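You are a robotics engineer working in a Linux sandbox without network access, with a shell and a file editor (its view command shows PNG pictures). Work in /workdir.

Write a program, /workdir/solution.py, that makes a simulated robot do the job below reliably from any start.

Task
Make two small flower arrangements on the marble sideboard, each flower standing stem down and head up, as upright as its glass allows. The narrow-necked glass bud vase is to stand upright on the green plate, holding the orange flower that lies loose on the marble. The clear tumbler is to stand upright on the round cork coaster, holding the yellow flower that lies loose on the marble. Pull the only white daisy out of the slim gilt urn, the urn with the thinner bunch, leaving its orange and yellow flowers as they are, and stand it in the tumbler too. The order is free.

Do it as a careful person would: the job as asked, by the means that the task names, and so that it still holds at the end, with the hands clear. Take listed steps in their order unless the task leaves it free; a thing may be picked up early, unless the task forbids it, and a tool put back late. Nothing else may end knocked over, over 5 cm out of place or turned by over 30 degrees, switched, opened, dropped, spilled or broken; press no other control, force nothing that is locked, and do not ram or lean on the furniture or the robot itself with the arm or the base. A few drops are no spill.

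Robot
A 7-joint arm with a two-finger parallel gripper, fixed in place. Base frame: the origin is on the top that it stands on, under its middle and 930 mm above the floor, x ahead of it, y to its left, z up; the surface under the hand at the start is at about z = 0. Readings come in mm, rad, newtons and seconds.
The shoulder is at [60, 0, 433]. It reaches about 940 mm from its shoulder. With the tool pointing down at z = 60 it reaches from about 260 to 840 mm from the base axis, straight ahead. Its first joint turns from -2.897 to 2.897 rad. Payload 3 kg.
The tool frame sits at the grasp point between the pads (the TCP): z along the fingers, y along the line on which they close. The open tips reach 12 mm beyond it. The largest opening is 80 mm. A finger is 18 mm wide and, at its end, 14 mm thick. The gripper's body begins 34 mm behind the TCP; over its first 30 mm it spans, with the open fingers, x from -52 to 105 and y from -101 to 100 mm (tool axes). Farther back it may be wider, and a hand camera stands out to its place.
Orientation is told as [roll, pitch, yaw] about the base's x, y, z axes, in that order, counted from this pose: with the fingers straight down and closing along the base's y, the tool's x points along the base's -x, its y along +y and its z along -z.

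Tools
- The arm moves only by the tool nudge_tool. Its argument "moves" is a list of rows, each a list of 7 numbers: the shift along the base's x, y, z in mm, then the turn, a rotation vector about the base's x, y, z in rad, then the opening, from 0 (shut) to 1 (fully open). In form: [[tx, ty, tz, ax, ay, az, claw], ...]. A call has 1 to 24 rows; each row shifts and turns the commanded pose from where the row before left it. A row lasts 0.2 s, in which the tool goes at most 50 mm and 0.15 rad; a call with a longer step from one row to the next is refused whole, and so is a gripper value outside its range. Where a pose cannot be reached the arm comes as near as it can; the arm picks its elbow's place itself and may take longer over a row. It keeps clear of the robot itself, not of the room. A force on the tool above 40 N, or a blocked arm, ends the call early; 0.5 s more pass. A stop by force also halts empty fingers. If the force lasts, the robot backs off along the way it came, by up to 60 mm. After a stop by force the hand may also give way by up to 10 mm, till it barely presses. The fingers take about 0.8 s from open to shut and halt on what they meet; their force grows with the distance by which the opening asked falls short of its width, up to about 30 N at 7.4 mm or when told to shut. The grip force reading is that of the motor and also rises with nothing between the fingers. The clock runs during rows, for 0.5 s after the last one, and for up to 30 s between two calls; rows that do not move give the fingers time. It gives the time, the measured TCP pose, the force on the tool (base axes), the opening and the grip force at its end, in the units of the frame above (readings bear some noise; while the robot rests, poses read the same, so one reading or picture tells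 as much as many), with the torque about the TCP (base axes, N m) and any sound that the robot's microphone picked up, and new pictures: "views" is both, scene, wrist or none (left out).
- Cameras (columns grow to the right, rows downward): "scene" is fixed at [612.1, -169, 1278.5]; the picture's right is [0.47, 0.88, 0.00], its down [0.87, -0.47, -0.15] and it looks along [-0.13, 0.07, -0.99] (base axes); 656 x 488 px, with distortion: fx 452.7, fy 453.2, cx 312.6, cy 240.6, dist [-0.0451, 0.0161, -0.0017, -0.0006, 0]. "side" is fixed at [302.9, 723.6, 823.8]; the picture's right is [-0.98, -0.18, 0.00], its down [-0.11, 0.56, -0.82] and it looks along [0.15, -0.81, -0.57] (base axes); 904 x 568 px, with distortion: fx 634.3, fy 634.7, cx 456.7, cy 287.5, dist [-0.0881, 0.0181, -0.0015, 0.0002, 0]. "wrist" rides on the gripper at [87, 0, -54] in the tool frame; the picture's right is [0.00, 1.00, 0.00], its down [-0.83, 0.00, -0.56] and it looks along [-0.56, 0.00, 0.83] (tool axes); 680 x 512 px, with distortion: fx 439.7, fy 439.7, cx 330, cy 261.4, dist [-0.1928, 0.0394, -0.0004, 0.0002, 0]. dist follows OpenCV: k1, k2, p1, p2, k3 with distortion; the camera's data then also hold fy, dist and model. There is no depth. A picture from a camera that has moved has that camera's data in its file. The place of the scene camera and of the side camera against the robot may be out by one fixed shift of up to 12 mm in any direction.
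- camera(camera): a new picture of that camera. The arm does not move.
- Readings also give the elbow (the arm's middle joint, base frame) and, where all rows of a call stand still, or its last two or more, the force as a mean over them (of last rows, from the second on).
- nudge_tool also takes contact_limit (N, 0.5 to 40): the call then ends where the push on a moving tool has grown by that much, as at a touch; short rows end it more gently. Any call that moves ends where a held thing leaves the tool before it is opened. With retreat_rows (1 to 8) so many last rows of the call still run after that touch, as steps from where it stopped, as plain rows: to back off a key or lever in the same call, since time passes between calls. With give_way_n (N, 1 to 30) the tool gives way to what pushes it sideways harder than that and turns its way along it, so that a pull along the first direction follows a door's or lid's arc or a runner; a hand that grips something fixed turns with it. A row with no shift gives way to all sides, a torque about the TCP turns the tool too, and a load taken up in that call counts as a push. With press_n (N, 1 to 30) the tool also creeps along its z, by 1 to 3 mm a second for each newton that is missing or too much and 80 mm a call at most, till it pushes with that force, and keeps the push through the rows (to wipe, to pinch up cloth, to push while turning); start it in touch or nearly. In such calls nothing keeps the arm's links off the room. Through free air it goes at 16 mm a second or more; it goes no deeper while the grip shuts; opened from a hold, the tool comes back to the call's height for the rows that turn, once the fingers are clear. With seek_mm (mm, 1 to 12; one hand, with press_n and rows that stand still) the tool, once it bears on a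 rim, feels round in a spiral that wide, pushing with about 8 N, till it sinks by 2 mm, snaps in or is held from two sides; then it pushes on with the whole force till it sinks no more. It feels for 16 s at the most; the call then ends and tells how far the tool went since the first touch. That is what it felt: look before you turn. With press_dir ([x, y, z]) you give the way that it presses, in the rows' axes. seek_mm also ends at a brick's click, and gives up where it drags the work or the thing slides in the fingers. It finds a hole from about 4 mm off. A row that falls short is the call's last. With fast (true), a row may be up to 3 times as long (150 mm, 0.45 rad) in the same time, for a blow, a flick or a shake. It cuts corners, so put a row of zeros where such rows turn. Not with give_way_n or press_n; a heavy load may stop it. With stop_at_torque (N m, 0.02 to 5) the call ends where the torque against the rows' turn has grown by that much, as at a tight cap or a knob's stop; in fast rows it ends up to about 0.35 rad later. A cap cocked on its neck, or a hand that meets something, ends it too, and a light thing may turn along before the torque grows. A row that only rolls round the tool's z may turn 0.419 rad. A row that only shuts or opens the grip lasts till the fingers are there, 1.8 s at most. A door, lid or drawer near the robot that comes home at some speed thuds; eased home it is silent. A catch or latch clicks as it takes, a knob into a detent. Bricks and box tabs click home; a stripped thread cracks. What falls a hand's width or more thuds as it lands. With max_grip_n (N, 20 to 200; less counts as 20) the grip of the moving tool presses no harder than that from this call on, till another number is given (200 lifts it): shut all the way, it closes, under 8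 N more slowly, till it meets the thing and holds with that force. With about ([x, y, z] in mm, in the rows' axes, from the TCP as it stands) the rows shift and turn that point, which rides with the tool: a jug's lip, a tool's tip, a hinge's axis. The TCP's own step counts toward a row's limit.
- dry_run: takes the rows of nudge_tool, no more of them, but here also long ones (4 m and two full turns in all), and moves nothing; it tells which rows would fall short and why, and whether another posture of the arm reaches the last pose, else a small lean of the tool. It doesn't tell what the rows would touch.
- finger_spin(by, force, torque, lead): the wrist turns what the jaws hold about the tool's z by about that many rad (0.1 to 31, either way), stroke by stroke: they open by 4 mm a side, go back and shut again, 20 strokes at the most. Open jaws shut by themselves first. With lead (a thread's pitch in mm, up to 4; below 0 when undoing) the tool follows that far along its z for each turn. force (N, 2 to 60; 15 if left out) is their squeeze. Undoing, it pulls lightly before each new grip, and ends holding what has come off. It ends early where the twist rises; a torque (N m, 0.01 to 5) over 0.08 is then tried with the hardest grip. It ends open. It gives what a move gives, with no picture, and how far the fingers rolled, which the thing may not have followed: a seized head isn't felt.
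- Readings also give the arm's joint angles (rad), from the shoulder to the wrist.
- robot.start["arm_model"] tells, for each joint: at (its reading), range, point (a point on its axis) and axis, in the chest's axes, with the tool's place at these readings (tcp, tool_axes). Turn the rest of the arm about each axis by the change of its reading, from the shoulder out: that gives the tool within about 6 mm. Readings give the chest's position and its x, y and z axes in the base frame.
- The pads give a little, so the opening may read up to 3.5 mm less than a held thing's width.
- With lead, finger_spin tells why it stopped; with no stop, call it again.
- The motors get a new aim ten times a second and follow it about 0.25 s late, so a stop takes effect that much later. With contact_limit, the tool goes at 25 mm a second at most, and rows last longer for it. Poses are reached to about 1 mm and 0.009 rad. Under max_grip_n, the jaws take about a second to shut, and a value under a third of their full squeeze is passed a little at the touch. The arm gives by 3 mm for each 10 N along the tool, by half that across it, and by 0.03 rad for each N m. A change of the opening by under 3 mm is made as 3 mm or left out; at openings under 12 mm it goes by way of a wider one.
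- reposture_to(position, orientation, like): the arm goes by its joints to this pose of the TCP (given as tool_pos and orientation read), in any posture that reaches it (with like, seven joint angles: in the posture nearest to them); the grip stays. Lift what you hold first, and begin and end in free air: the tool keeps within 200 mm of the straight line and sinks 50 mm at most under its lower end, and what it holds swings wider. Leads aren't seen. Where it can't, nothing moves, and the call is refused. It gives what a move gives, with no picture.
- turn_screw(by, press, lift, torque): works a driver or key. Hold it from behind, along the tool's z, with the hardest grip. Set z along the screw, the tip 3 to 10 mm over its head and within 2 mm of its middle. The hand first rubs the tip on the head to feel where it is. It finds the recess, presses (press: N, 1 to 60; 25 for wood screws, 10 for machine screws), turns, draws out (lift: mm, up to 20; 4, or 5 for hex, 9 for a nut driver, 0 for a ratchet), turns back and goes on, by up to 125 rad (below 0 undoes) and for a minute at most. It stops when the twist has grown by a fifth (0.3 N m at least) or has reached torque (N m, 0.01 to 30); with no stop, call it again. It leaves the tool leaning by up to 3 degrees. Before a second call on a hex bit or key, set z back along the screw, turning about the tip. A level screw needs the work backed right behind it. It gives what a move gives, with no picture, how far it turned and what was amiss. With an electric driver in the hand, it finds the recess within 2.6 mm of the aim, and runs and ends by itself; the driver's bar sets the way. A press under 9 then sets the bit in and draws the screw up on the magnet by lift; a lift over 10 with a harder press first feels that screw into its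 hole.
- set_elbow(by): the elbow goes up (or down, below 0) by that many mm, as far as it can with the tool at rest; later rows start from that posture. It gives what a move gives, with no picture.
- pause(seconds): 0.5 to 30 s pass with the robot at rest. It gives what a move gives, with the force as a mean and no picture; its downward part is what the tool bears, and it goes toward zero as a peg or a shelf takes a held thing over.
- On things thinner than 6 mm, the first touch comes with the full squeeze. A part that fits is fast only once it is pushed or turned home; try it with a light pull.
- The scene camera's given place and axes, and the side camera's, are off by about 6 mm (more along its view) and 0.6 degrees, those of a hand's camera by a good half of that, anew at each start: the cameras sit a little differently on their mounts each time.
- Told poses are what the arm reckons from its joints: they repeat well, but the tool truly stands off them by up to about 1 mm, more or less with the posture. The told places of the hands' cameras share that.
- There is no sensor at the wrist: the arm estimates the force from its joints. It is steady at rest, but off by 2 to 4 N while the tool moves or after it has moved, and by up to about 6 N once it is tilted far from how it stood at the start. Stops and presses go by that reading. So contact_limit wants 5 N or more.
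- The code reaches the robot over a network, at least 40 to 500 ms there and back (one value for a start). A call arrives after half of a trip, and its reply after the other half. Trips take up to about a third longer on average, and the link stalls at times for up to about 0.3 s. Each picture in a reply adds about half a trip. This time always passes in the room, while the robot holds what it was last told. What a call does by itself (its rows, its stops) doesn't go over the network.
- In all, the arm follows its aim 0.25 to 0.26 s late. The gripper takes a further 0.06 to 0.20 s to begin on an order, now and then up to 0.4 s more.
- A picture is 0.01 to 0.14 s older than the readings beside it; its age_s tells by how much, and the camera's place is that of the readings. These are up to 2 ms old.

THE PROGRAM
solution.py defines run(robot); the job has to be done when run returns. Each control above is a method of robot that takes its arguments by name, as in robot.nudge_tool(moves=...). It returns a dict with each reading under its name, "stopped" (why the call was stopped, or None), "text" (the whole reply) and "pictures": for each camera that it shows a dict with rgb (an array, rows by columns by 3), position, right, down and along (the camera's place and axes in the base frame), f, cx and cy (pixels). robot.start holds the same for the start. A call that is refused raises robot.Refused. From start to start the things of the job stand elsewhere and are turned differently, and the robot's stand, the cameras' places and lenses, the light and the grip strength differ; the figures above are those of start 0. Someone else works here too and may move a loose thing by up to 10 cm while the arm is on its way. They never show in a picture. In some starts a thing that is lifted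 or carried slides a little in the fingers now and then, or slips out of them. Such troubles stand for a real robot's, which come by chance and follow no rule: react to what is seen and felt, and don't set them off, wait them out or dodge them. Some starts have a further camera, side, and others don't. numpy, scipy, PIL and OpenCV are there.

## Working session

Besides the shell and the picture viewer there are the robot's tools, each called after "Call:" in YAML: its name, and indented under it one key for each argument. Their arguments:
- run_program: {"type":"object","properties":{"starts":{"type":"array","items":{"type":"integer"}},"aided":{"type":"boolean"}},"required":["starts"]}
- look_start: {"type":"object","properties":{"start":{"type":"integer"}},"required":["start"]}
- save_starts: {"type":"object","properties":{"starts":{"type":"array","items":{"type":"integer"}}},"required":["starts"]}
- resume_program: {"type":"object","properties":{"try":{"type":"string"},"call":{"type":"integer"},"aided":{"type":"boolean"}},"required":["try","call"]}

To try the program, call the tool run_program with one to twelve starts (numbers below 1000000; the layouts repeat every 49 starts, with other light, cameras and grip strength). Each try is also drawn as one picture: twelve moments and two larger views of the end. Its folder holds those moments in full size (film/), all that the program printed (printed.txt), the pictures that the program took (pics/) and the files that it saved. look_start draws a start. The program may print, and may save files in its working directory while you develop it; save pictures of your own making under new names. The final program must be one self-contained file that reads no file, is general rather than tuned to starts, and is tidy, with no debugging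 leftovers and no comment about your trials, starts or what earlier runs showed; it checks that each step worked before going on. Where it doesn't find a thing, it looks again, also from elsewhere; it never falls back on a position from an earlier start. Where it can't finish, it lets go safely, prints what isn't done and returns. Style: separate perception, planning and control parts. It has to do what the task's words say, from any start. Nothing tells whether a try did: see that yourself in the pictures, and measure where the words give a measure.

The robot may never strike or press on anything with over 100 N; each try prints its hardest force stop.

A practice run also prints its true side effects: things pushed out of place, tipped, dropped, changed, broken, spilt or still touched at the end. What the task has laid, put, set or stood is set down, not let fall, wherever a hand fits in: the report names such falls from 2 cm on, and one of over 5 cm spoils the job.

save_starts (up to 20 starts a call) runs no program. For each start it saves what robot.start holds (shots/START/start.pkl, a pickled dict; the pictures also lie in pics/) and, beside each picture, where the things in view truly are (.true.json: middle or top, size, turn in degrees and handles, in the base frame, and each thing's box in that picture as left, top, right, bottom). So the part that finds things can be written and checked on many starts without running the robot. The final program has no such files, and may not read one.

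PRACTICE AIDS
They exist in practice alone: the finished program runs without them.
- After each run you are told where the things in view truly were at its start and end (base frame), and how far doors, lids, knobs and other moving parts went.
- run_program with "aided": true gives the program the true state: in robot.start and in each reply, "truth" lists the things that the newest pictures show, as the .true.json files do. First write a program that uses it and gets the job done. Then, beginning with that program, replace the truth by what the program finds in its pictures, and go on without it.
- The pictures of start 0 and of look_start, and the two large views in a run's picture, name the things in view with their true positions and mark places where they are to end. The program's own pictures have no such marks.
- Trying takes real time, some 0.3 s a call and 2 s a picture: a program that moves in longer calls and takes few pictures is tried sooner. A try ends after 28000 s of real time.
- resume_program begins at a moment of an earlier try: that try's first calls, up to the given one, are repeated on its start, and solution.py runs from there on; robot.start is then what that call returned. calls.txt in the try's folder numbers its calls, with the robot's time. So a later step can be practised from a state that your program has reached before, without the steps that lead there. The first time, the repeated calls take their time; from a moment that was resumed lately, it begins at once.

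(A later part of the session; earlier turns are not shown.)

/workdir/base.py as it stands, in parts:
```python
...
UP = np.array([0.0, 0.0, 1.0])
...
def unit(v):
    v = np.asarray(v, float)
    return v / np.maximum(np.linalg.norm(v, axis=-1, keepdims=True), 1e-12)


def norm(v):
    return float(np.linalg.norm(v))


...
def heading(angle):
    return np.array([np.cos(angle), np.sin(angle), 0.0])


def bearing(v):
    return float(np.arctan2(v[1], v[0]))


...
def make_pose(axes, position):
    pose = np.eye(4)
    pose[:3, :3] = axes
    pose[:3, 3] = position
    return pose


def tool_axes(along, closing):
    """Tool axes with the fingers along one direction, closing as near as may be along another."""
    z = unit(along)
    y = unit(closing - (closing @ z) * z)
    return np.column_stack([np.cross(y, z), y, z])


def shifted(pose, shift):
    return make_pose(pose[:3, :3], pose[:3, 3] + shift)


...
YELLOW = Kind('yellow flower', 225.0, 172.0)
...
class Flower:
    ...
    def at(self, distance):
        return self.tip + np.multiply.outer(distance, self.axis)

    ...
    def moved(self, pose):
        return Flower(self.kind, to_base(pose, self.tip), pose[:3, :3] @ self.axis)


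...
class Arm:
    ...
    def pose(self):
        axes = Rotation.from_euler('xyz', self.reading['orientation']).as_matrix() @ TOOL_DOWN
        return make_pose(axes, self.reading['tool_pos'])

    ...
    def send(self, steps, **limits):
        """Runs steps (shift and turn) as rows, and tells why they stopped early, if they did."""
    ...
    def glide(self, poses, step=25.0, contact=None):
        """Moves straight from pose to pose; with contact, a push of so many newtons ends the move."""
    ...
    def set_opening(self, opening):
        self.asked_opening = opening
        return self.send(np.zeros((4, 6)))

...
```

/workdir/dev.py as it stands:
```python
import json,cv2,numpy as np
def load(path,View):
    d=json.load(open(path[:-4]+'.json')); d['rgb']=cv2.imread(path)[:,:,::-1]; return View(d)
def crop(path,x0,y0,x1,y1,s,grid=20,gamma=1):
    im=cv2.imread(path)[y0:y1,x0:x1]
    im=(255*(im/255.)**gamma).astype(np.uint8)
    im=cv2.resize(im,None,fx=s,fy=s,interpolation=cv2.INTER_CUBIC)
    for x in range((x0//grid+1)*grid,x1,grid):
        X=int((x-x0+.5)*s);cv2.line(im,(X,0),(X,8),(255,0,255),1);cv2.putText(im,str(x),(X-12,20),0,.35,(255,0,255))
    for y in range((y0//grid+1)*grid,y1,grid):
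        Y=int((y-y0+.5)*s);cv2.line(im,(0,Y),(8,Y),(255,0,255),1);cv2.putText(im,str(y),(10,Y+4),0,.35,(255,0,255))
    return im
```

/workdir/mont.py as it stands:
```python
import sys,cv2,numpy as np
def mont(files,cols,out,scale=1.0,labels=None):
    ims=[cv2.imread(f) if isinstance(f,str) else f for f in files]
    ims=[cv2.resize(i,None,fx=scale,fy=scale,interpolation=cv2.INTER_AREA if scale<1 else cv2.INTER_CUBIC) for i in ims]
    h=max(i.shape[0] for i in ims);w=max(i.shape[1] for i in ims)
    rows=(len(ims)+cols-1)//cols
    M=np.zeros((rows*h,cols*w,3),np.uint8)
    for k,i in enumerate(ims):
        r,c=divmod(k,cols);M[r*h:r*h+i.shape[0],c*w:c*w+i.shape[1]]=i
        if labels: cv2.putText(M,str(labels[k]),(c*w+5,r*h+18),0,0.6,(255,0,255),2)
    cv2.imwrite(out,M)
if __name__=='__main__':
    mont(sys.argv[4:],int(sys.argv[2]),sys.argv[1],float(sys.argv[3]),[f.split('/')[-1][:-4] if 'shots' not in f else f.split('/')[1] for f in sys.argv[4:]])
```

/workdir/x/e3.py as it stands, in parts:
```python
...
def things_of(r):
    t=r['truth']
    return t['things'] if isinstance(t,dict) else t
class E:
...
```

```bash
cd /workdir; grep -v "hop" runs/006_start0/printed.txt | cut -c1-420 | head -120
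```

```text
<class 'list'>
[pre] t 8.2 pos [ 501.2 -188.   185.7] open 59.9 grip 0.0 F [-2.1, 0.2, 2.3] M [0.0, -0.23, -0.28] stop None
      bud vase [465.0, -167.0, 75.0] tilt 0 yaw -162.0 [0.0, 150.0]
[at] t 12.2 pos [ 465.6 -166.8  128. ] open 59.9 grip 0.0 F [-1.1, -0.3, 0.1] M [0.12, 0.03, -0.17] stop None
      bud vase [465.0, -167.0, 75.0] tilt 0 yaw -162.0 [0.0, 150.0]
[shut] t 14.9 pos [ 465.7 -166.9  128.1] open 17.8 grip 30.2 F [-1.3, -0.6, 0.2] M [0.14, 0.02, -0.14] stop None
      bud vase [465.0, -167.0, 75.0] tilt 0 yaw -162.0 [0.0, 150.0]
time_s: 14.9
tool_pos: [465.7, -166.9, 128.1]
orientation: [0.005, -0.789, 2.615]
ft_force: [-1.3, -0.6, 0.2]
mean force: [-1.19, -0.5, 0.12]
moment: [0.14, 0.02, -0.14]
opening: 17.8
grip_force: 30.2
joint angles: [-0.485, 0.672, 0.066, 1.955, 0.033, 1.302, -3.056]
elbow: [294.0, -117.2, 629.0]
joints allow a turn about the tool's z of: [5.76, -1.222]
chest position: [0.1, -0.1, 432.9]
chest axes: [[1.0, 0.0, 0.0], [0.0, 1.0, 0.0], [0.0, 0.0, 1.0]]
[lift] t 16.5 pos [ 465.2 -167.1  146.1] open 17.8 grip 30.0 F [-2.3, 0.6, -1.3] M [0.04, -0.05, -0.35] stop None
      bud vase [465.0, -167.0, 93.0] tilt 0 yaw -162.0 [18.0, 168.0]
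[over] t 24.2 pos [642.1  84.4 163.1] open 17.8 grip 29.9 F [-3.6, 0.1, -1.8] M [0.08, -0.13, -0.26] stop None
      bud vase [642.0, 84.0, 111.0] tilt 0 yaw -162.0 [35.0, 186.0]
[down] t 27.4 pos [643.3  85.  133.9] open 17.8 grip 29.6 F [-2.2, 0.8, -0.2] M [-0.01, -0.06, -0.23] stop stopped in row 10: the force on the tool changed by as much as was asked; the commanded pose now lies on the row's line, as far along as the tool got
      bud vase [643.0, 85.0, 81.0] tilt 0 yaw -162.0 [6.0, 156.0]
time_s: 27.4
tool_pos: [643.3, 85.0, 133.9]
orientation: [0.003, -0.782, 2.616]
ft_force: [-2.2, 0.8, -0.2]
moment: [-0.01, -0.06, -0.23]
opening: 17.8
grip_force: 29.6
joint angles: [-0.148, 0.986, 0.229, 1.367, 0.199, 1.485, -2.66]
elbow: [367.2, -26.9, 540.0]
joints allow a turn about the tool's z of: [5.061, -1.396]
chest position: [0.1, -0.1, 432.9]
chest axes: [[1.0, 0.0, 0.0], [0.0, 1.0, 0.0], [0.0, 0.0, 1.0]]
stopped in row 10: the force on the tool changed by as much as was asked; the commanded pose now lies on the row's line, as far along as the tool got [643.  84. 134.]
[open] t 29.6 pos [643.6  84.8 133.9] open 60.2 grip 0.0 F [-0.3, -0.4, 0.5] M [0.02, 0.17, -0.23] stop None
      bud vase [642.0, 85.0, 81.0] tilt 0 yaw -162.0 [6.0, 156.0]
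[left] t 32.2 pos [679.4  62.9 191.6] open 60.2 grip 0.0 F [-0.5, 0.5, -1.7] M [0.13, 0.27, -0.31] stop None
      bud vase [642.0, 85.0, 81.0] tilt 0 yaw -162.0 [6.0, 156.0]
[pre] t 48.1 pos [ 850.4 -169.6  139.6] open 34.3 grip 0.1 F [0.3, 1.1, -0.1] M [0.12, -0.05, 0.02] stop None
      tumbler [896.0, -172.0, 46.0] tilt 0 yaw -65.0 [0.0, 92.0]
[at] t 52.0 pos [ 862.7 -191.6   82.6] open 34.3 grip 0.0 F [-0.2, 0.8, -1.1] M [0.02, -0.07, 0.14] stop None
      tumbler [896.0, -172.0, 46.0] tilt 0 yaw -65.0 [0.0, 92.0]
[shut] t 54.5 pos [ 862.9 -191.2   83.2] open 5.7 grip 29.2 F [0.5, 1.8, 0.8] M [0.18, -0.26, 0.1] stop None
      tumbler [896.0, -176.0, 46.0] tilt 0 yaw -70.0 [0.0, 92.0]
time_s: 54.5
tool_pos: [862.9, -191.2, 83.2]
orientation: [-0.01, 0.784, 2.093]
ft_force: [0.5, 1.8, 0.8]
mean force: [0.45, 1.43, 0.0]
moment: [0.18, -0.26, 0.1]
opening: 5.7
grip_force: 29.2
joint angles: [0.241, 1.468, -0.728, 1.045, -0.056, 0.394, -1.794]
elbow: [384.1, 22.9, 404.1]
joints allow a turn about the tool's z of: [4.189, -2.094]
chest position: [0.1, -0.1, 432.9]
chest axes: [[1.0, 0.0, 0.0001], [0.0, 1.0, 0.0], [-0.0001, 0.0, 1.0]]
[lift] t 56.1 pos [ 862.6 -191.1  100. ] open 5.4 grip 30.1 F [-0.3, 1.3, -4.8] M [-0.04, -0.06, 0.1] stop None
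      tumbler [894.0, -177.0, 61.0] tilt 4 yaw -70.0 [12.0, 110.0]
[over] t 61.7 pos [ 627.3 -175.7  119.2] open 5.4 grip 30.3 F [0.5, 1.6, -4.8] M [-0.13, -0.07, 0.15] stop None
      tumbler [658.0, -162.0, 81.0] tilt 3 yaw -70.0 [32.0, 130.0]
[down] t 64.9 pos [ 626.4 -174.9   91.9] open 5.4 grip 30.4 F [-0.2, 1.5, -3.2] M [-0.19, -0.06, 0.18] stop stopped in row 10: the force on the tool changed by as much as was asked; the commanded pose now lies on the row's line, as far along as the tool got
      tumbler [658.0, -160.0, 54.0] tilt 3 yaw -70.0 [5.0, 102.0]
time_s: 64.9
tool_pos: [626.4, -174.9, 91.9]
orientation: [-0.005, 0.787, 2.098]
ft_force: [-0.2, 1.5, -3.2]
moment: [-0.19, -0.06, 0.18]
opening: 5.4
grip_force: 30.4
joint angles: [0.721, 1.176, -0.874, 2.203, -0.063, -0.229, -1.674]
elbow: [336.0, 158.9, 505.0]
joints allow a turn about the tool's z of: [6.283, -4.712]
chest position: [0.1, -0.1, 432.9]
chest axes: [[1.0, 0.0, 0.0], [0.0, 1.0, 0.0], [0.0, 0.0, 1.0]]
stopped in row 10: the force on the tool changed by as much as was asked; the commanded pose now lies on the row's line, as far along as the tool got [ 626.92 -175.1    89.  ]
[open] t 66.9 pos [ 626.4 -175.    91.9] open 34.3 grip 0.1 F [-1.8, 1.4, -1.2] M [-0.15, -0.32, 0.19] stop None
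      tumbler [656.0, -162.0, 52.0] tilt 0 yaw -70.0 [6.0, 98.0]
[left] t 69.3 pos [ 615.  -152.8  145.3] open 34.3 grip 0.1 F [0.6, 2.0, -1.8] M [-0.17, -0.07, -0.14] stop None
      tumbler [656.0, -162.0, 52.0] tilt 0 yaw -70.0 [6.0, 98.0]
[pre] t 77.5 pos [480.2  91.7  94.7] open 34.3 grip 0.1 F [-1.6, -0.5, -1.2] M [0.09, -0.33, 0.1] stop None
      spare silk marigold [480.0, 34.0, 13.0] tilt 85 yaw 180.0 [-20.0, 45.0]
      spare silk marigold [360.0, 34.0, 13.0] tilt 85 yaw 180.0 [-20.0, 45.0]
[at] t 81.8 pos [479.5  90.7  19.7] open 34.3 grip 0.1 F [-0.3, -1.4, -1.0] M [0.15, -0.03, 0.03] stop None
      spare silk marigold [480.0, 34.0, 13.0] tilt 85 yaw 180.0 [-20.0, 45.0]
      spare silk marigold [360.0, 34.0, 13.0] tilt 85 yaw 180.0 [-20.0, 45.0]
[shut] t 84.4 pos [479.3  90.8  19.7] open 1.4 grip 29.8 F [-0.3, -1.4, -1.0] M [0.17, -0.03, 0.06] stop None
      spare silk marigold [479.0, 34.0, 13.0] tilt 85 yaw 180.0 [-20.0, 46.0]
      spare silk marigold [360.0, 34.0, 13.0] tilt 85 yaw 180.0 [-20.0, 45.0]
[lift] t 87.0 pos [480.2  91.4  90.3] open 1.4 grip 29.4 F [-1.6, 1.8, -0.6] M [-0.09, -0.21, 0.02] stop None
      spare silk marigold [481.0, 35.0, 84.0] tilt 85 yaw -180.0 [51.0, 117.0]
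      spare silk marigold [360.0, 34.0, 13.0] tilt 85 yaw 180.0 [-20.0, 45.0]
[above] t 94.5 pos [641.6  82.7 354. ] open 1.4 grip 30.1 F [-2.5, -0.8, 0.9] M [-0.08, 0.04, -0.37] stop None
      spare silk marigold [642.0, 84.0, 297.0] tilt 0 yaw 164.0 [182.0, 412.0]
      spare silk marigold [360.0, 34.0, 13.0] tilt 85 yaw 180.0 [-20.0, 45.0]
   expect [642.76  84.49 297.35] [ 0. -0.  1.]
[in] t 103.1 pos [642.3  82.1 192.3] open 1.4 grip 30.0 F [-1.7, -0.2, 2.7] M [-0.19, 0.09, -0.36] stop None
      spare silk marigold [642.0, 83.0, 136.0] tilt 0 yaw 164.0 [21.0, 251.0]
      spare silk marigold [360.0, 34.0, 13.0] tilt 85 yaw 180.0 [-20.0, 45.0]
[open] t 105.6 pos [642.2  82.1 192.3] open 36.2 grip 0.0 F [-1.6, -0.2, 2.8] M [-0.21, 0.1, -0.34] stop None
      spare silk marigold [645.0, 86.0, 133.0] tilt 2 yaw 164.0 [17.0, 249.0]
      spare silk marigold [360.0, 34.0, 13.0] tilt 85 yaw 180.0 [-20.0, 45.0]
[left] t 108.3 pos [626.3  24.8 206.5] open 36.2 grip 0.0 F [-3.0, 2.1, 2.1] M [-0.22, 0.03, -0.54] stop None
      spare silk marigold [645.0, 86.0, 133.0] tilt 2 yaw 164.0 [17.0, 249.0]
      spare silk marigold [360.0, 34.0, 13.0] tilt 85 yaw 180.0 [-20.0, 45.0]
[pre] t 118.2 pos [359.9  91.   94.6] open 36.2 grip 0.0 F [-2.3, 0.0, -1.3] M [-0.02, -0.34, 0.06] stop None
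      spare silk marigold [645.0, 86.0, 133.0] tilt 2 yaw 164.0 [17.0, 249.0]
      spare silk marigold [360.0, 34.0, 13.0] tilt 85 yaw 180.0 [-20.0, 45.0]
[at] t 122.5 pos [360.   92.1  19.6] open 36.2 grip 0.1 F [1.0, -0.3, 0.4] M [0.04, 0.04, -0.11] stop None
      spare silk marigold [645.0, 86.0, 133.0] tilt 2 yaw 164.0 [17.0, 249.0]
      spare silk marigold [360.0, 34.0, 13.0] tilt 85 yaw 180.0 [-20.0, 45.0]
[shut] t 124.7 pos [359.9  92.1  19.5] open 1.4 grip 29.9 F [1.0, -0.2, 0.5] M [0.04, 0.03, -0.12] stop None
      spare silk marigold [645.0, 86.0, 133.0] tilt 2 yaw 164.0 [17.0, 249.0]
      spare silk marigold [360.0, 34.0, 13.0] tilt 85 yaw 180.0 [-20.0, 46.0]
[lift] t 127.2 pos [359.7  90.8  90.2] open 1.4 grip 30.7 F [-2.4, 0.7, 0.0] M [-0.02, -0.32, 0.0] stop None
```

View /workdir/runs/006_start0/film.png

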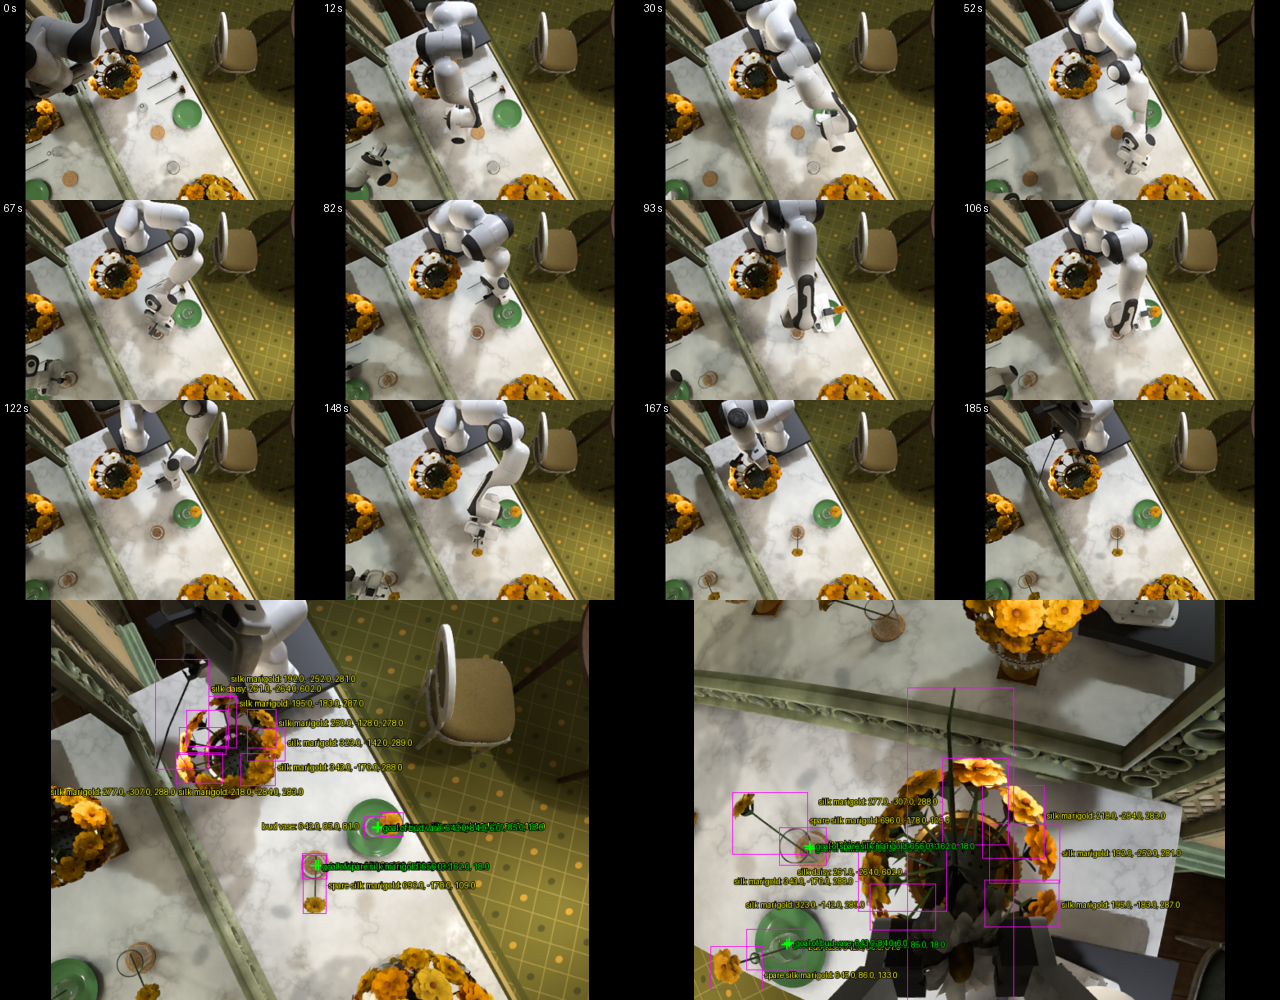

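```bash
cd /workdir; grep -v "hop" runs/006_start0/printed.txt | cut -c1-300 | sed -n 121,140p; ls runs/006_start0/pics/*.png | xargs -n1 basename | tr '\n' ' '
```

```text
      spare silk marigold [645.0, 86.0, 133.0] tilt 2 yaw 164.0 [17.0, 249.0]
      spare silk marigold [360.0, 33.0, 83.0] tilt 85 yaw -180.0 [50.0, 116.0]
[above] t 139.9 pos [ 698.1 -178.   295.8] open 1.4 grip 30.4 F [1.0, 1.3, -2.9] M [-0.01, -0.27, -0.07] stop None
      spare silk marigold [645.0, 86.0, 133.0] tilt 2 yaw 164.0 [17.0, 249.0]
      spare silk marigold [691.0, -175.0, 238.0] tilt 9 yaw 46.0 [121.0, 356.0]
   expect [ 691.1  -174.83  238.36] [ 0.14 -0.08  0.99]
[in] t 145.7 pos [ 698.3 -178.   190.4] open 1.4 grip 29.7 F [-1.9, 0.2, 0.4] M [0.15, -0.13, 0.34] stop None
      spare silk marigold [645.0, 86.0, 133.0] tilt 2 yaw 164.0 [17.0, 249.0]
      spare silk marigold [691.0, -175.0, 133.0] tilt 9 yaw 46.0 [15.0, 251.0]
[open] t 148.2 pos [ 697.9 -177.8  189.8] open 36.5 grip 0.0 F [0.0, 1.3, -1.7] M [-0.08, -0.13, -0.07] stop None
      spare silk marigold [645.0, 86.0, 133.0] tilt 2 yaw 164.0 [17.0, 249.0]
      spare silk marigold [696.0, -178.0, 109.0] tilt 40 yaw 50.0 [3.0, 214.0]
[left] t 151.1 pos [ 656.8 -136.3  215.2] open 36.5 grip 0.1 F [-0.4, 1.4, -1.2] M [0.09, -0.34, 0.04] stop None
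      spare silk marigold [645.0, 86.0, 133.0] tilt 2 yaw 164.0 [17.0, 249.0]
      spare silk marigold [696.0, -178.0, 109.0] tilt 40 yaw 50.0 [3.0, 214.0]
[pre] t 163.3 pos [ 228.3 -178.2  507.2] open 79.9 grip 0.1 F [-1.1, 1.4, -1.2] M [-0.01, -0.26, 0.0] stop None
      silk daisy [238.0, -185.0, 319.0] tilt 1 yaw -180.0 [184.0, 454.0]
[at] t 167.2 pos [ 235.4 -183.   446.9] open 79.9 grip 0.0 F [0.1, 0.9, -0.7] M [0.01, -0.05, -0.03] stop None
      silk daisy [238.0, -185.0, 319.0] tilt 1 yaw -180.0 [184.0, 454.0]
[shut] t 170.1 pos [ 235.8 -182.9  446.8] open 20.0 grip 28.2 F [0.3, 1.2, -0.7] M [-0.06, -0.14, 0.02] stop None
000_scene.png 000_side.png 000_wrist.png 005_wrist.png 008_wrist.png 009_side.png 011_wrist.png 013_wrist.png 014_side.png 018_wrist.png 019_side.png 021_wrist.png 024_wrist.png 026_wrist.png 027_side.png 036_wrist.png 038_wrist.png 040_side.png 042_wrist.png 044_wrist.png 045_side.png 048_wrist.png 049_side.png 051_wrist.png 054_wrist.png 056_wrist.png 057_side.png 064_wrist.png 067_wrist.png 069_wrist.png 072_wrist.png 073_side.png 079_wrist.png 080_side.png 084_wrist.png 085_side.png 087_wrist.png 088_side.png 091_wrist.png 092_side.png 100_wrist.png 103_wrist.png 105_wrist.png 107_wrist.png 108_side.png 117_wrist.png 118_side.png 120_wrist.png 121_side.png 124_wrist.png 125_side.png 127_wrist.png 128_side.png 136_wrist.png 137_side.png 140_wrist.png 141_side.png 143_wrist.png 144_side.png 146_wrist.png 147_side.png 150_wrist.png 151_side.png 153_wrist.png 154_side.png 
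```

```bash
cd /workdir; python3 mont.py v/a.png 4 0.6 runs/006_start0/pics/{005,011,018,036,038,044,064,072,079,084,117,127,136,140,143,150}_wrist.png
```

```text
(no output)
```

View /workdir/v/a.png

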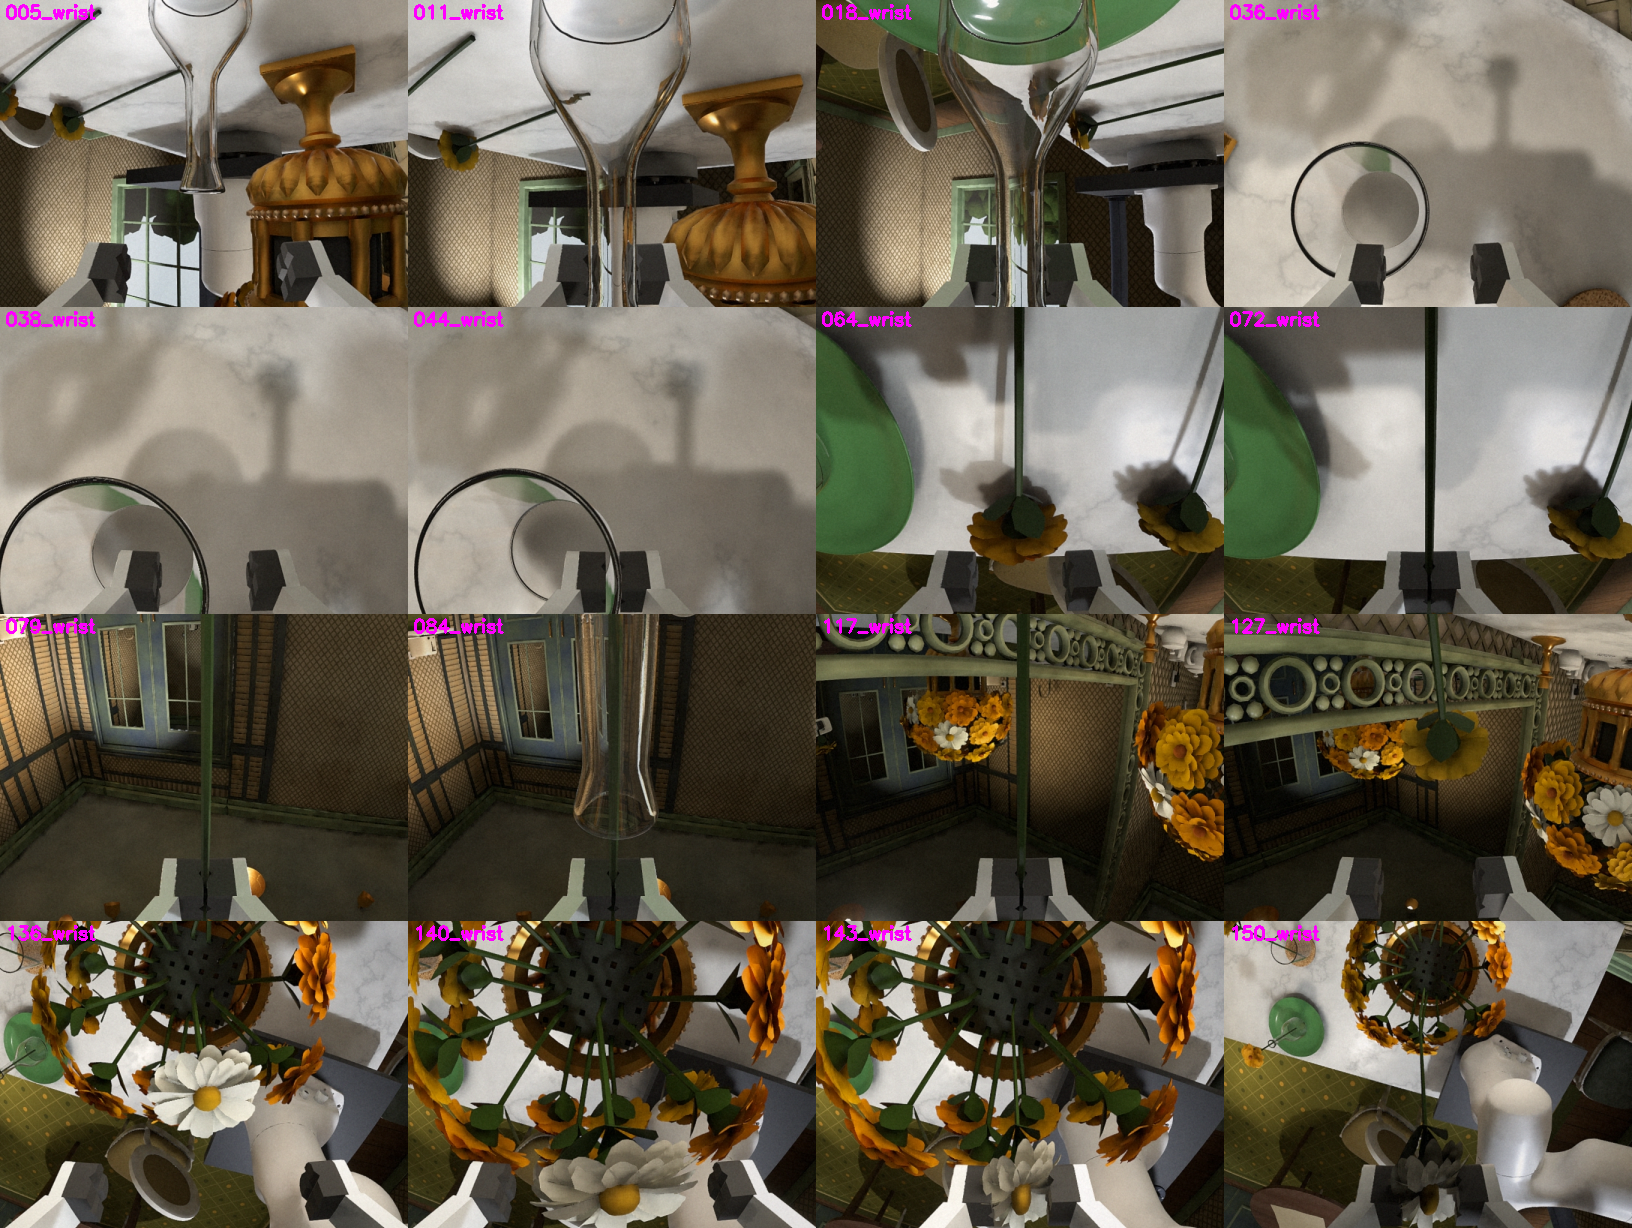

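```bash
cd /workdir; cat runs/006_start0/calls.txt | cut -c1-150 | sed -n 88,118p
```

```text
88 124.8 s camera
89 127.2 s nudge_tool
90 127.4 s camera
91 127.7 s camera
92 131.6 s reposture_to
93 133.7 s reposture_to
94 135.7 s reposture_to
95 137.8 s reposture_to
96 139.1 s reposture_to
97 139.9 s nudge_tool
98 140.1 s camera
99 140.5 s camera
100 145.7 s nudge_tool
101 145.9 s camera
102 146.2 s camera
103 148.2 s nudge_tool
104 148.4 s camera
105 148.6 s camera
106 151.1 s nudge_tool
107 151.2 s camera
108 151.6 s camera
109 153.9 s nudge_tool
110 156.7 s reposture_to
111 158.4 s reposture_to
112 160.1 s reposture_to
113 161.7 s reposture_to
114 163.3 s reposture_to
115 163.5 s camera
116 163.8 s camera
117 167.2 s nudge_tool
118 167.4 s camera
```

```bash
cd /workdir; cat > x/e4run.py <<'EOF'
def run(robot):
    e=E(robot); a=e.a; a.asked_opening=0
    a.send(np.zeros((1,6)))
    T=np.array([656.,-162,6]); n='spare silk marigold'
    ax=np.array([-np.cos(.089),0,-np.sin(.089)]); h=Flower(YELLOW,np.array([0,0,2.])-172*ax,ax)
    az0=bearing(a.pose[:3,2])
    def stance(az,tip_out,rim_out):
        axis=unit(heading(az)*(rim_out-tip_out)+UP*78); tip=T+UP*12.5+heading(az)*tip_out
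        axes=tool_axes(axis,heading(az0+np.pi/2)*np.sign(a.pose[:3,1]@heading(az0+np.pi/2)))@tool_axes(h.axis,np.array([0,1.,0])).T
        return make_pose(axes,tip-axes@h.tip)
    def where():
        p=robot.camera(camera='side')
        ts=[t for t in things_of(p) if t['name']==n and 'centre' in t]
        t=min(ts,key=lambda t:norm(np.array(t['centre'])-T)); g=[t for t in things_of(p) if t['name']=='tumbler' and 'centre' in t]
        print('    flower',t['centre'],t['tilt'],t['yaw'],'tumbler',g[0]['centre'] if g else None); return t
    for daz,to,ro in ((0,27,34),(.15,27,34),(-.15,27,34),(.3,24,34),(0,21,34),(0,17,34),(0,10,34)):
        g=stance(az0+daz,to,ro)
        print('stance',daz,to,ro)
        a.glide([shifted(g,UP*6-heading(az0)*4)],10); a.glide([g],3); a.glide([g],3)
        print('    expect',h.moved(a.pose).at(115)); where()
        a.set_opening(14); robot.pause(seconds=4); t=where()
        if t['tilt']>15+ (34-to)/2: break
        a.set_opening(0); where()
EOF
cat base.py x/e3.py x/e4run.py > solution.py; python3 -c "import solution"
```

```text
(no output)
```

Call:
resume_program:
  try: "006_start0"
  call: 97
  aided: true

```text
start 0: the program ran to its end; ended at 153 s after 8 calls; force stops 0; side effects: spare flower leans, it doesn't stand upright; tumbler is still touched; picture: runs/007_start0/film.png
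truly, at the start (base frame, mm): spare silk marigold middle [480.0, 34.0, 13.0], turned 180.0 degrees; bud vase top [465.0, -167.0, 12.0], turned -162.0 degrees; bud vase middle [465.0, -167.0, 75.0], turned -162.0 degrees; side plate top [643.0, 84.0, 6.0], turned -171.0 degrees; tumbler middle [896.0, -172.0, 46.0], turned -65.0 degrees; coaster top [660.0, -156.0, 6.0], turned -75.0 degrees; silk daisy middle [238.0, -185.0, 319.0], turned -180.0 degrees; tumbler top [896.0, -172.0, 12.0], turned -65.0 degrees; spare silk marigold middle [360.0, 34.0, 13.0], turned 180.0 degrees; silk marigold middle [277.0, -307.0, 288.0], turned 180.0 degrees; silk marigold middle [331.0, -282.0, 285.0], turned 180.0 degrees; silk marigold middle [353.0, -243.0, 282.0], turned -180.0 degrees; silk marigold middle [218.0, -284.0, 283.0], turned -180.0 degrees; silk marigold middle [343.0, -176.0, 288.0], turned 180.0 degrees; silk marigold middle [192.0, -252.0, 281.0], turned 180.0 degrees; silk marigold middle [320.0, -301.0, 250.0], turned 180.0 degrees
truly, at the end (base frame, mm): spare silk marigold middle [645.0, 86.0, 133.0], turned 164.0 degrees; bud vase top [642.0, 85.0, 18.0], turned -162.0 degrees; bud vase middle [642.0, 85.0, 81.0], turned -162.0 degrees; side plate top [643.0, 84.0, 6.0], turned -171.0 degrees; tumbler middle [656.0, -162.0, 52.0], turned -70.0 degrees; coaster top [660.0, -156.0, 6.0], turned -75.0 degrees; silk daisy middle [238.0, -185.0, 319.0], turned -180.0 degrees; tumbler top [656.0, -162.0, 18.0], turned -70.0 degrees; spare silk marigold middle [687.0, -192.0, 108.0], turned 43.0 degrees; coaster middle [660.0, -156.0, 3.0], turned -75.0 degrees; silk marigold middle [1015.0, -166.0, 254.0], turned 180.0 degrees; silk daisy middle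 [1012.0, -95.0, 253.0], turned -180.0 degrees; silk marigold middle [353.0, -211.0, 251.0], turned -180.0 degrees; side plate middle [643.0, 84.0, 10.0], turned -171.0 degrees; silk marigold middle [350.0, -166.0, 251.0], turned 180.0 degrees; silk marigold middle [1008.0, -59.0, 275.0], turned -180.0 degrees
truly, parts that move: drawer key turns from 0 (shut) to 90 (open) degrees: -0 at the start, -0 to -0 on the way, -0 at the end; silver drawer slides from 0 (shut) to 400 (open) mm: 0 at the start, 0 to 0 on the way, 0 at the end; silver drawer ring turns from 0 (shut) to 120 (open) degrees: 0 at the start, 0 to 0 on the way, 0 at the end
stance 0 27 34
    expect [ 682.58 -188.56  133.16]
    flower [682.0, -188.0, 133.0] 5 45.0 tumbler [656.0, -162.0, 52.0]
    flower [687.0, -192.0, 108.0] 41 43.0 tumbler [656.0, -162.0, 52.0]
```

View /workdir/runs/007_start0/film.png

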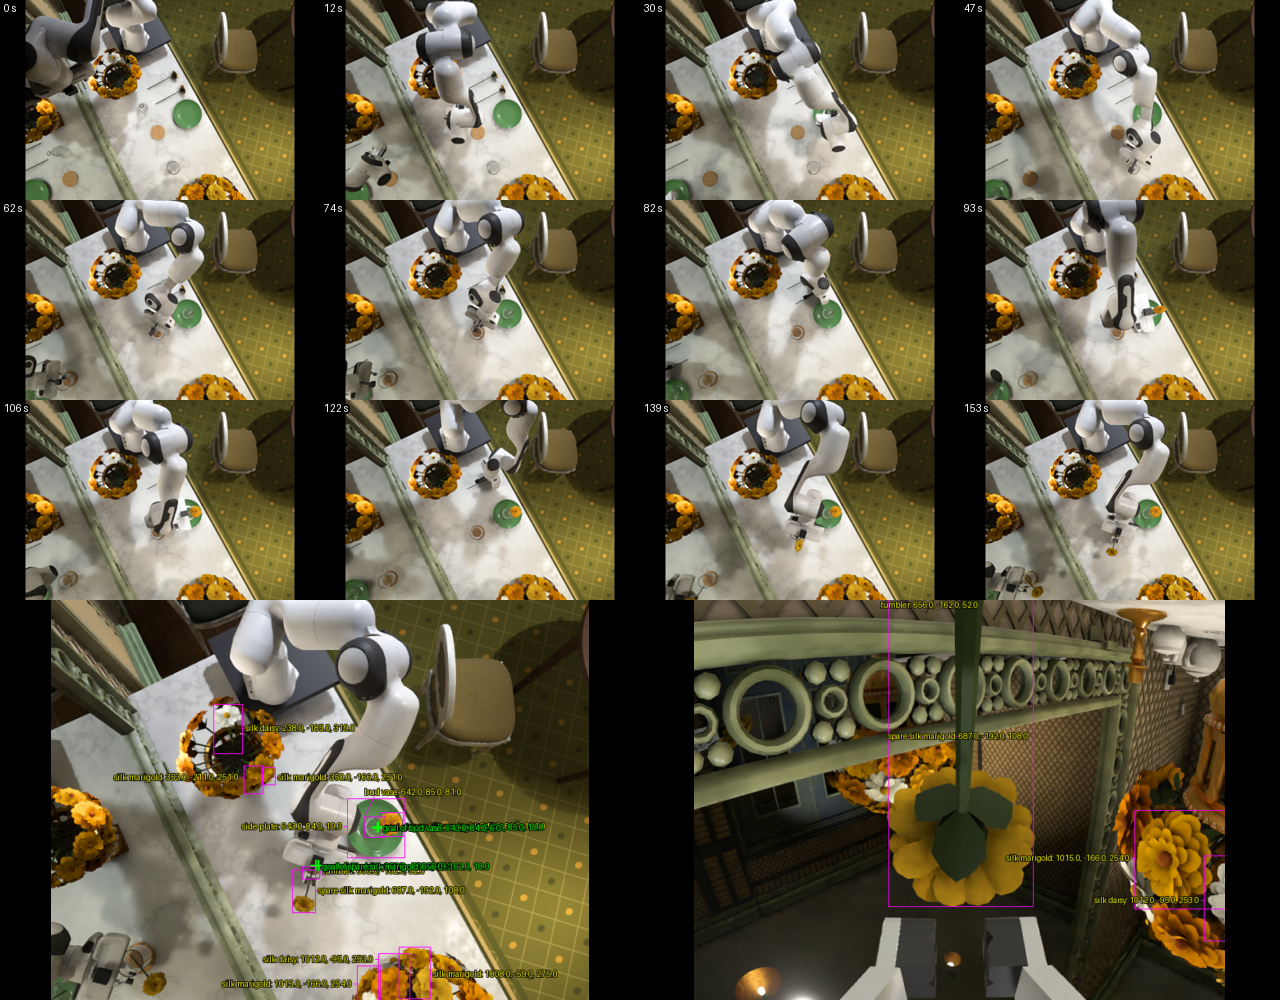

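```bash
cd /workdir; ls runs/007_start0/pics runs/007_start0/film; python3 - <<'EOF'
import glob
from dev import crop
from mont import mont
fs=sorted(glob.glob('runs/007_start0/pics/*side.png'))
mont([crop(f,200,150,560,420,2) for f in fs[-2:]],2,'v/a.png')
EOF
```

```text
runs/007_start0/film:
00_0s.png
01_12s.png
02_30s.png
03_47s.png
04_62s.png
05_74s.png
06_82s.png
07_93s.png
08_106s.png
09_122s.png
10_139s.png
11_153s.png

runs/007_start0/pics:
122_side.json
122_side.png
126_side.json
126_side.png
```

View /workdir/v/a.png

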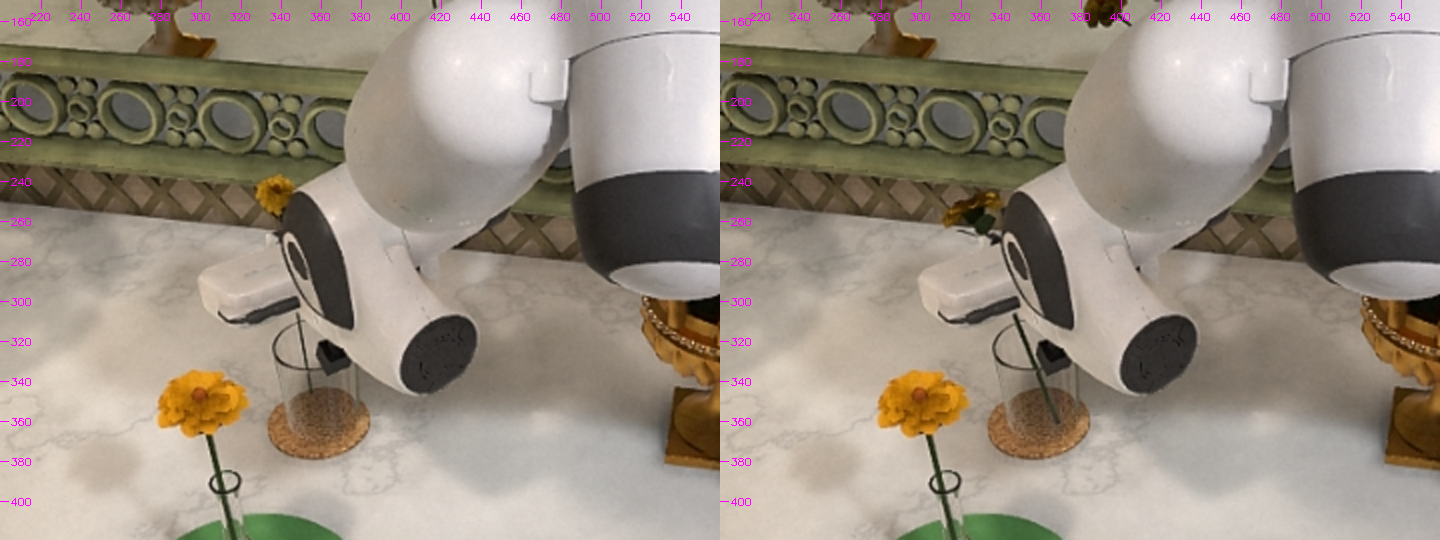

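```bash
cd /workdir; cat > x/e4run.py <<'EOF'
def run(robot):
    e=E(robot); a=e.a; a.asked_opening=0
    a.send(np.zeros((1,6)))
    T=np.array([656.,-162,6]); n='spare silk marigold'
    ax=np.array([-np.cos(.089),0,-np.sin(.089)]); h=Flower(YELLOW,np.array([0,0,2.])-172*ax,ax)
    az0=bearing(a.pose[:3,2])
    def stance(az,tip_out,rim_out):
        axis=unit(heading(az)*(rim_out-tip_out)+UP*78); tip=T+UP*12+heading(az)*tip_out
        axes=tool_axes(axis,heading(az0+np.pi/2)*np.sign(a.pose[:3,1]@heading(az0+np.pi/2)))@tool_axes(h.axis,np.array([0,1.,0])).T
        return make_pose(axes,tip-axes@h.tip)
    def where():
        p=robot.camera(camera='side')
        ts=[t for t in things_of(p) if t['name']==n and 'centre' in t]
        t=min(ts,key=lambda t:norm(np.array(t['centre'])-T)); g=[t for t in things_of(p) if t['name']=='tumbler' and 'centre' in t]
        print('    flower',t['centre'],t['tilt'],t['yaw'],'tumbler',g[0]['centre'] if g else None); return t
    daz,to,ro=1.2,29.5,35.5
    g=stance(az0+daz,to,ro)
    a.glide([shifted(g,UP*6-heading(az0+daz)*4)],10); a.glide([g],3); a.glide([g],3)
    print('    expect',h.moved(a.pose).at(115)); where()
    a.asked_opening=14; a.send(np.zeros((1,6)))
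    for k in range(4): where()
    a.set_opening(60); where()
    a.glide([shifted(a.pose,-a.pose[:3,2]*60+UP*30)],10); where(); robot.pause(seconds=10); where()
EOF
cat base.py x/e3.py x/e4run.py > solution.py; python3 -c "import solution"
```

```text
(no output)
```

Call:
resume_program:
  try: "006_start0"
  call: 97
  aided: true

```text
start 0: the program ran to its end; ended at 165 s after 16 calls; force stops 0; side effects: none; picture: runs/008_start0/film.png
truly, at the start (base frame, mm): spare silk marigold middle [480.0, 34.0, 13.0], turned 180.0 degrees; bud vase top [465.0, -167.0, 12.0], turned -162.0 degrees; bud vase middle [465.0, -167.0, 75.0], turned -162.0 degrees; side plate top [643.0, 84.0, 6.0], turned -171.0 degrees; tumbler middle [896.0, -172.0, 46.0], turned -65.0 degrees; coaster top [660.0, -156.0, 6.0], turned -75.0 degrees; silk daisy middle [238.0, -185.0, 319.0], turned -180.0 degrees; tumbler top [896.0, -172.0, 12.0], turned -65.0 degrees; spare silk marigold middle [360.0, 34.0, 13.0], turned 180.0 degrees; silk marigold middle [277.0, -307.0, 288.0], turned 180.0 degrees; silk marigold middle [331.0, -282.0, 285.0], turned 180.0 degrees; silk marigold middle [353.0, -243.0, 282.0], turned -180.0 degrees; silk marigold middle [218.0, -284.0, 283.0], turned -180.0 degrees; silk marigold middle [343.0, -176.0, 288.0], turned 180.0 degrees; silk marigold middle [192.0, -252.0, 281.0], turned 180.0 degrees; silk marigold middle [320.0, -301.0, 250.0], turned 180.0 degrees
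truly, at the end (base frame, mm): spare silk marigold middle [645.0, 86.0, 133.0], turned 164.0 degrees; bud vase top [642.0, 85.0, 18.0], turned -162.0 degrees; bud vase middle [642.0, 85.0, 81.0], turned -162.0 degrees; side plate top [643.0, 84.0, 6.0], turned -171.0 degrees; tumbler middle [657.0, -162.0, 52.0], turned -70.0 degrees; coaster top [660.0, -156.0, 6.0], turned -75.0 degrees; silk daisy middle [238.0, -185.0, 319.0], turned -180.0 degrees; tumbler top [657.0, -162.0, 18.0], turned -70.0 degrees; spare silk marigold middle [690.0, -147.0, 132.0], turned 46.0 degrees; coaster middle [660.0, -156.0, 3.0], turned -75.0 degrees; side plate middle [643.0, 84.0, 10.0], turned -171.0 degrees; silk marigold middle [350.0, -166.0, 251.0], turned 180.0 degrees; silk marigold middle [353.0, -211.0, 251.0], turned -180.0 degrees; silk daisy middle [1012.0, -95.0, 253.0], turned -180.0 degrees; silk marigold middle [343.0, -176.0, 288.0], turned 180.0 degrees; silk marigold middle [353.0, -243.0, 282.0], turned -180.0 degrees
truly, parts that move: silver drawer slides from 0 (shut) to 400 (open) mm: 0 at the start, 0 to 0 on the way, 0 at the end
    expect [ 691.32 -146.76  132.41]
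    flower [691.0, -147.0, 132.0] 4 46.0 tumbler [657.0, -162.0, 52.0]
    flower [690.0, -147.0, 132.0] 4 46.0 tumbler [657.0, -162.0, 52.0]
    flower [690.0, -147.0, 132.0] 4 46.0 tumbler [657.0, -162.0, 52.0]
    flower [690.0, -147.0, 132.0] 4 46.0 tumbler [657.0, -162.0, 52.0]
    flower [690.0, -147.0, 132.0] 4 46.0 tumbler [657.0, -162.0, 52.0]
    flower [690.0, -147.0, 132.0] 4 46.0 tumbler [657.0, -162.0, 52.0]
    flower [690.0, -147.0, 132.0] 4 46.0 tumbler [657.0, -162.0, 52.0]
    flower [690.0, -147.0, 132.0] 4 46.0 tumbler [657.0, -162.0, 52.0]
```

```bash
cd /workdir; cat > x/e4run.py <<'EOF'
def run(robot):
    e=E(robot); a=e.a; a.asked_opening=0
    a.send(np.zeros((1,6)))
    T=np.array([656.,-162,6]); n='spare silk marigold'
    ax=np.array([-np.cos(.089),0,-np.sin(.089)]); h=Flower(YELLOW,np.array([0,0,2.])-172*ax,ax)
    az0=bearing(a.pose[:3,2])
    def stance(az,tip_out,rim_out,dz=0):
        axis=unit(heading(az)*(rim_out-tip_out)+UP*78); tip=T+UP*(12+dz)+heading(az)*tip_out
        axes=tool_axes(axis,heading(az0+np.pi/2)*np.sign(a.pose[:3,1]@heading(az0+np.pi/2)))@tool_axes(h.axis,np.array([0,1.,0])).T
        return make_pose(axes,tip-axes@h.tip)
    def where(az):
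        p=robot.camera(camera='side')
        ts=[t for t in things_of(p) if t['name']==n and 'centre' in t]
        t=min(ts,key=lambda t:norm(np.array(t['centre'])-T)); g=[t for t in things_of(p) if t['name']=='tumbler' and 'centre' in t]
        d=np.array(t['centre'])-T
        return f"out {d@heading(az):.1f} side {d@heading(az+np.pi/2):.1f} z {d[2]} tilt {t['tilt']} yaw {t['yaw']} T {g[0]['centre'][:2] if g else None} {g[0]['tilt'] if g else ''}"
    az=az0+np.pi/2
    for to,ro,dz in ((29.5,35,0),(29.5,34,0),(29.5,33,0),(29.5,31.5,0),(29.5,35,3),(27,35,0),(27,33.5,0),(24,35,0),(21,35,0),(18,35,0),(14,35,0),(29.5,37,0)):
        g=stance(az,to,ro,dz)
        a.glide([shifted(g,UP*4-heading(az)*4)],10); a.glide([g],3); a.glide([g],3)
        print((to,ro,dz),'held',where(az))
        a.set_opening(26); robot.pause(seconds=3); print('          free',where(az))
        a.set_opening(0)
EOF
cat base.py x/e3.py x/e4run.py > solution.py; python3 -c "import solution"
```

```text
(no output)
```

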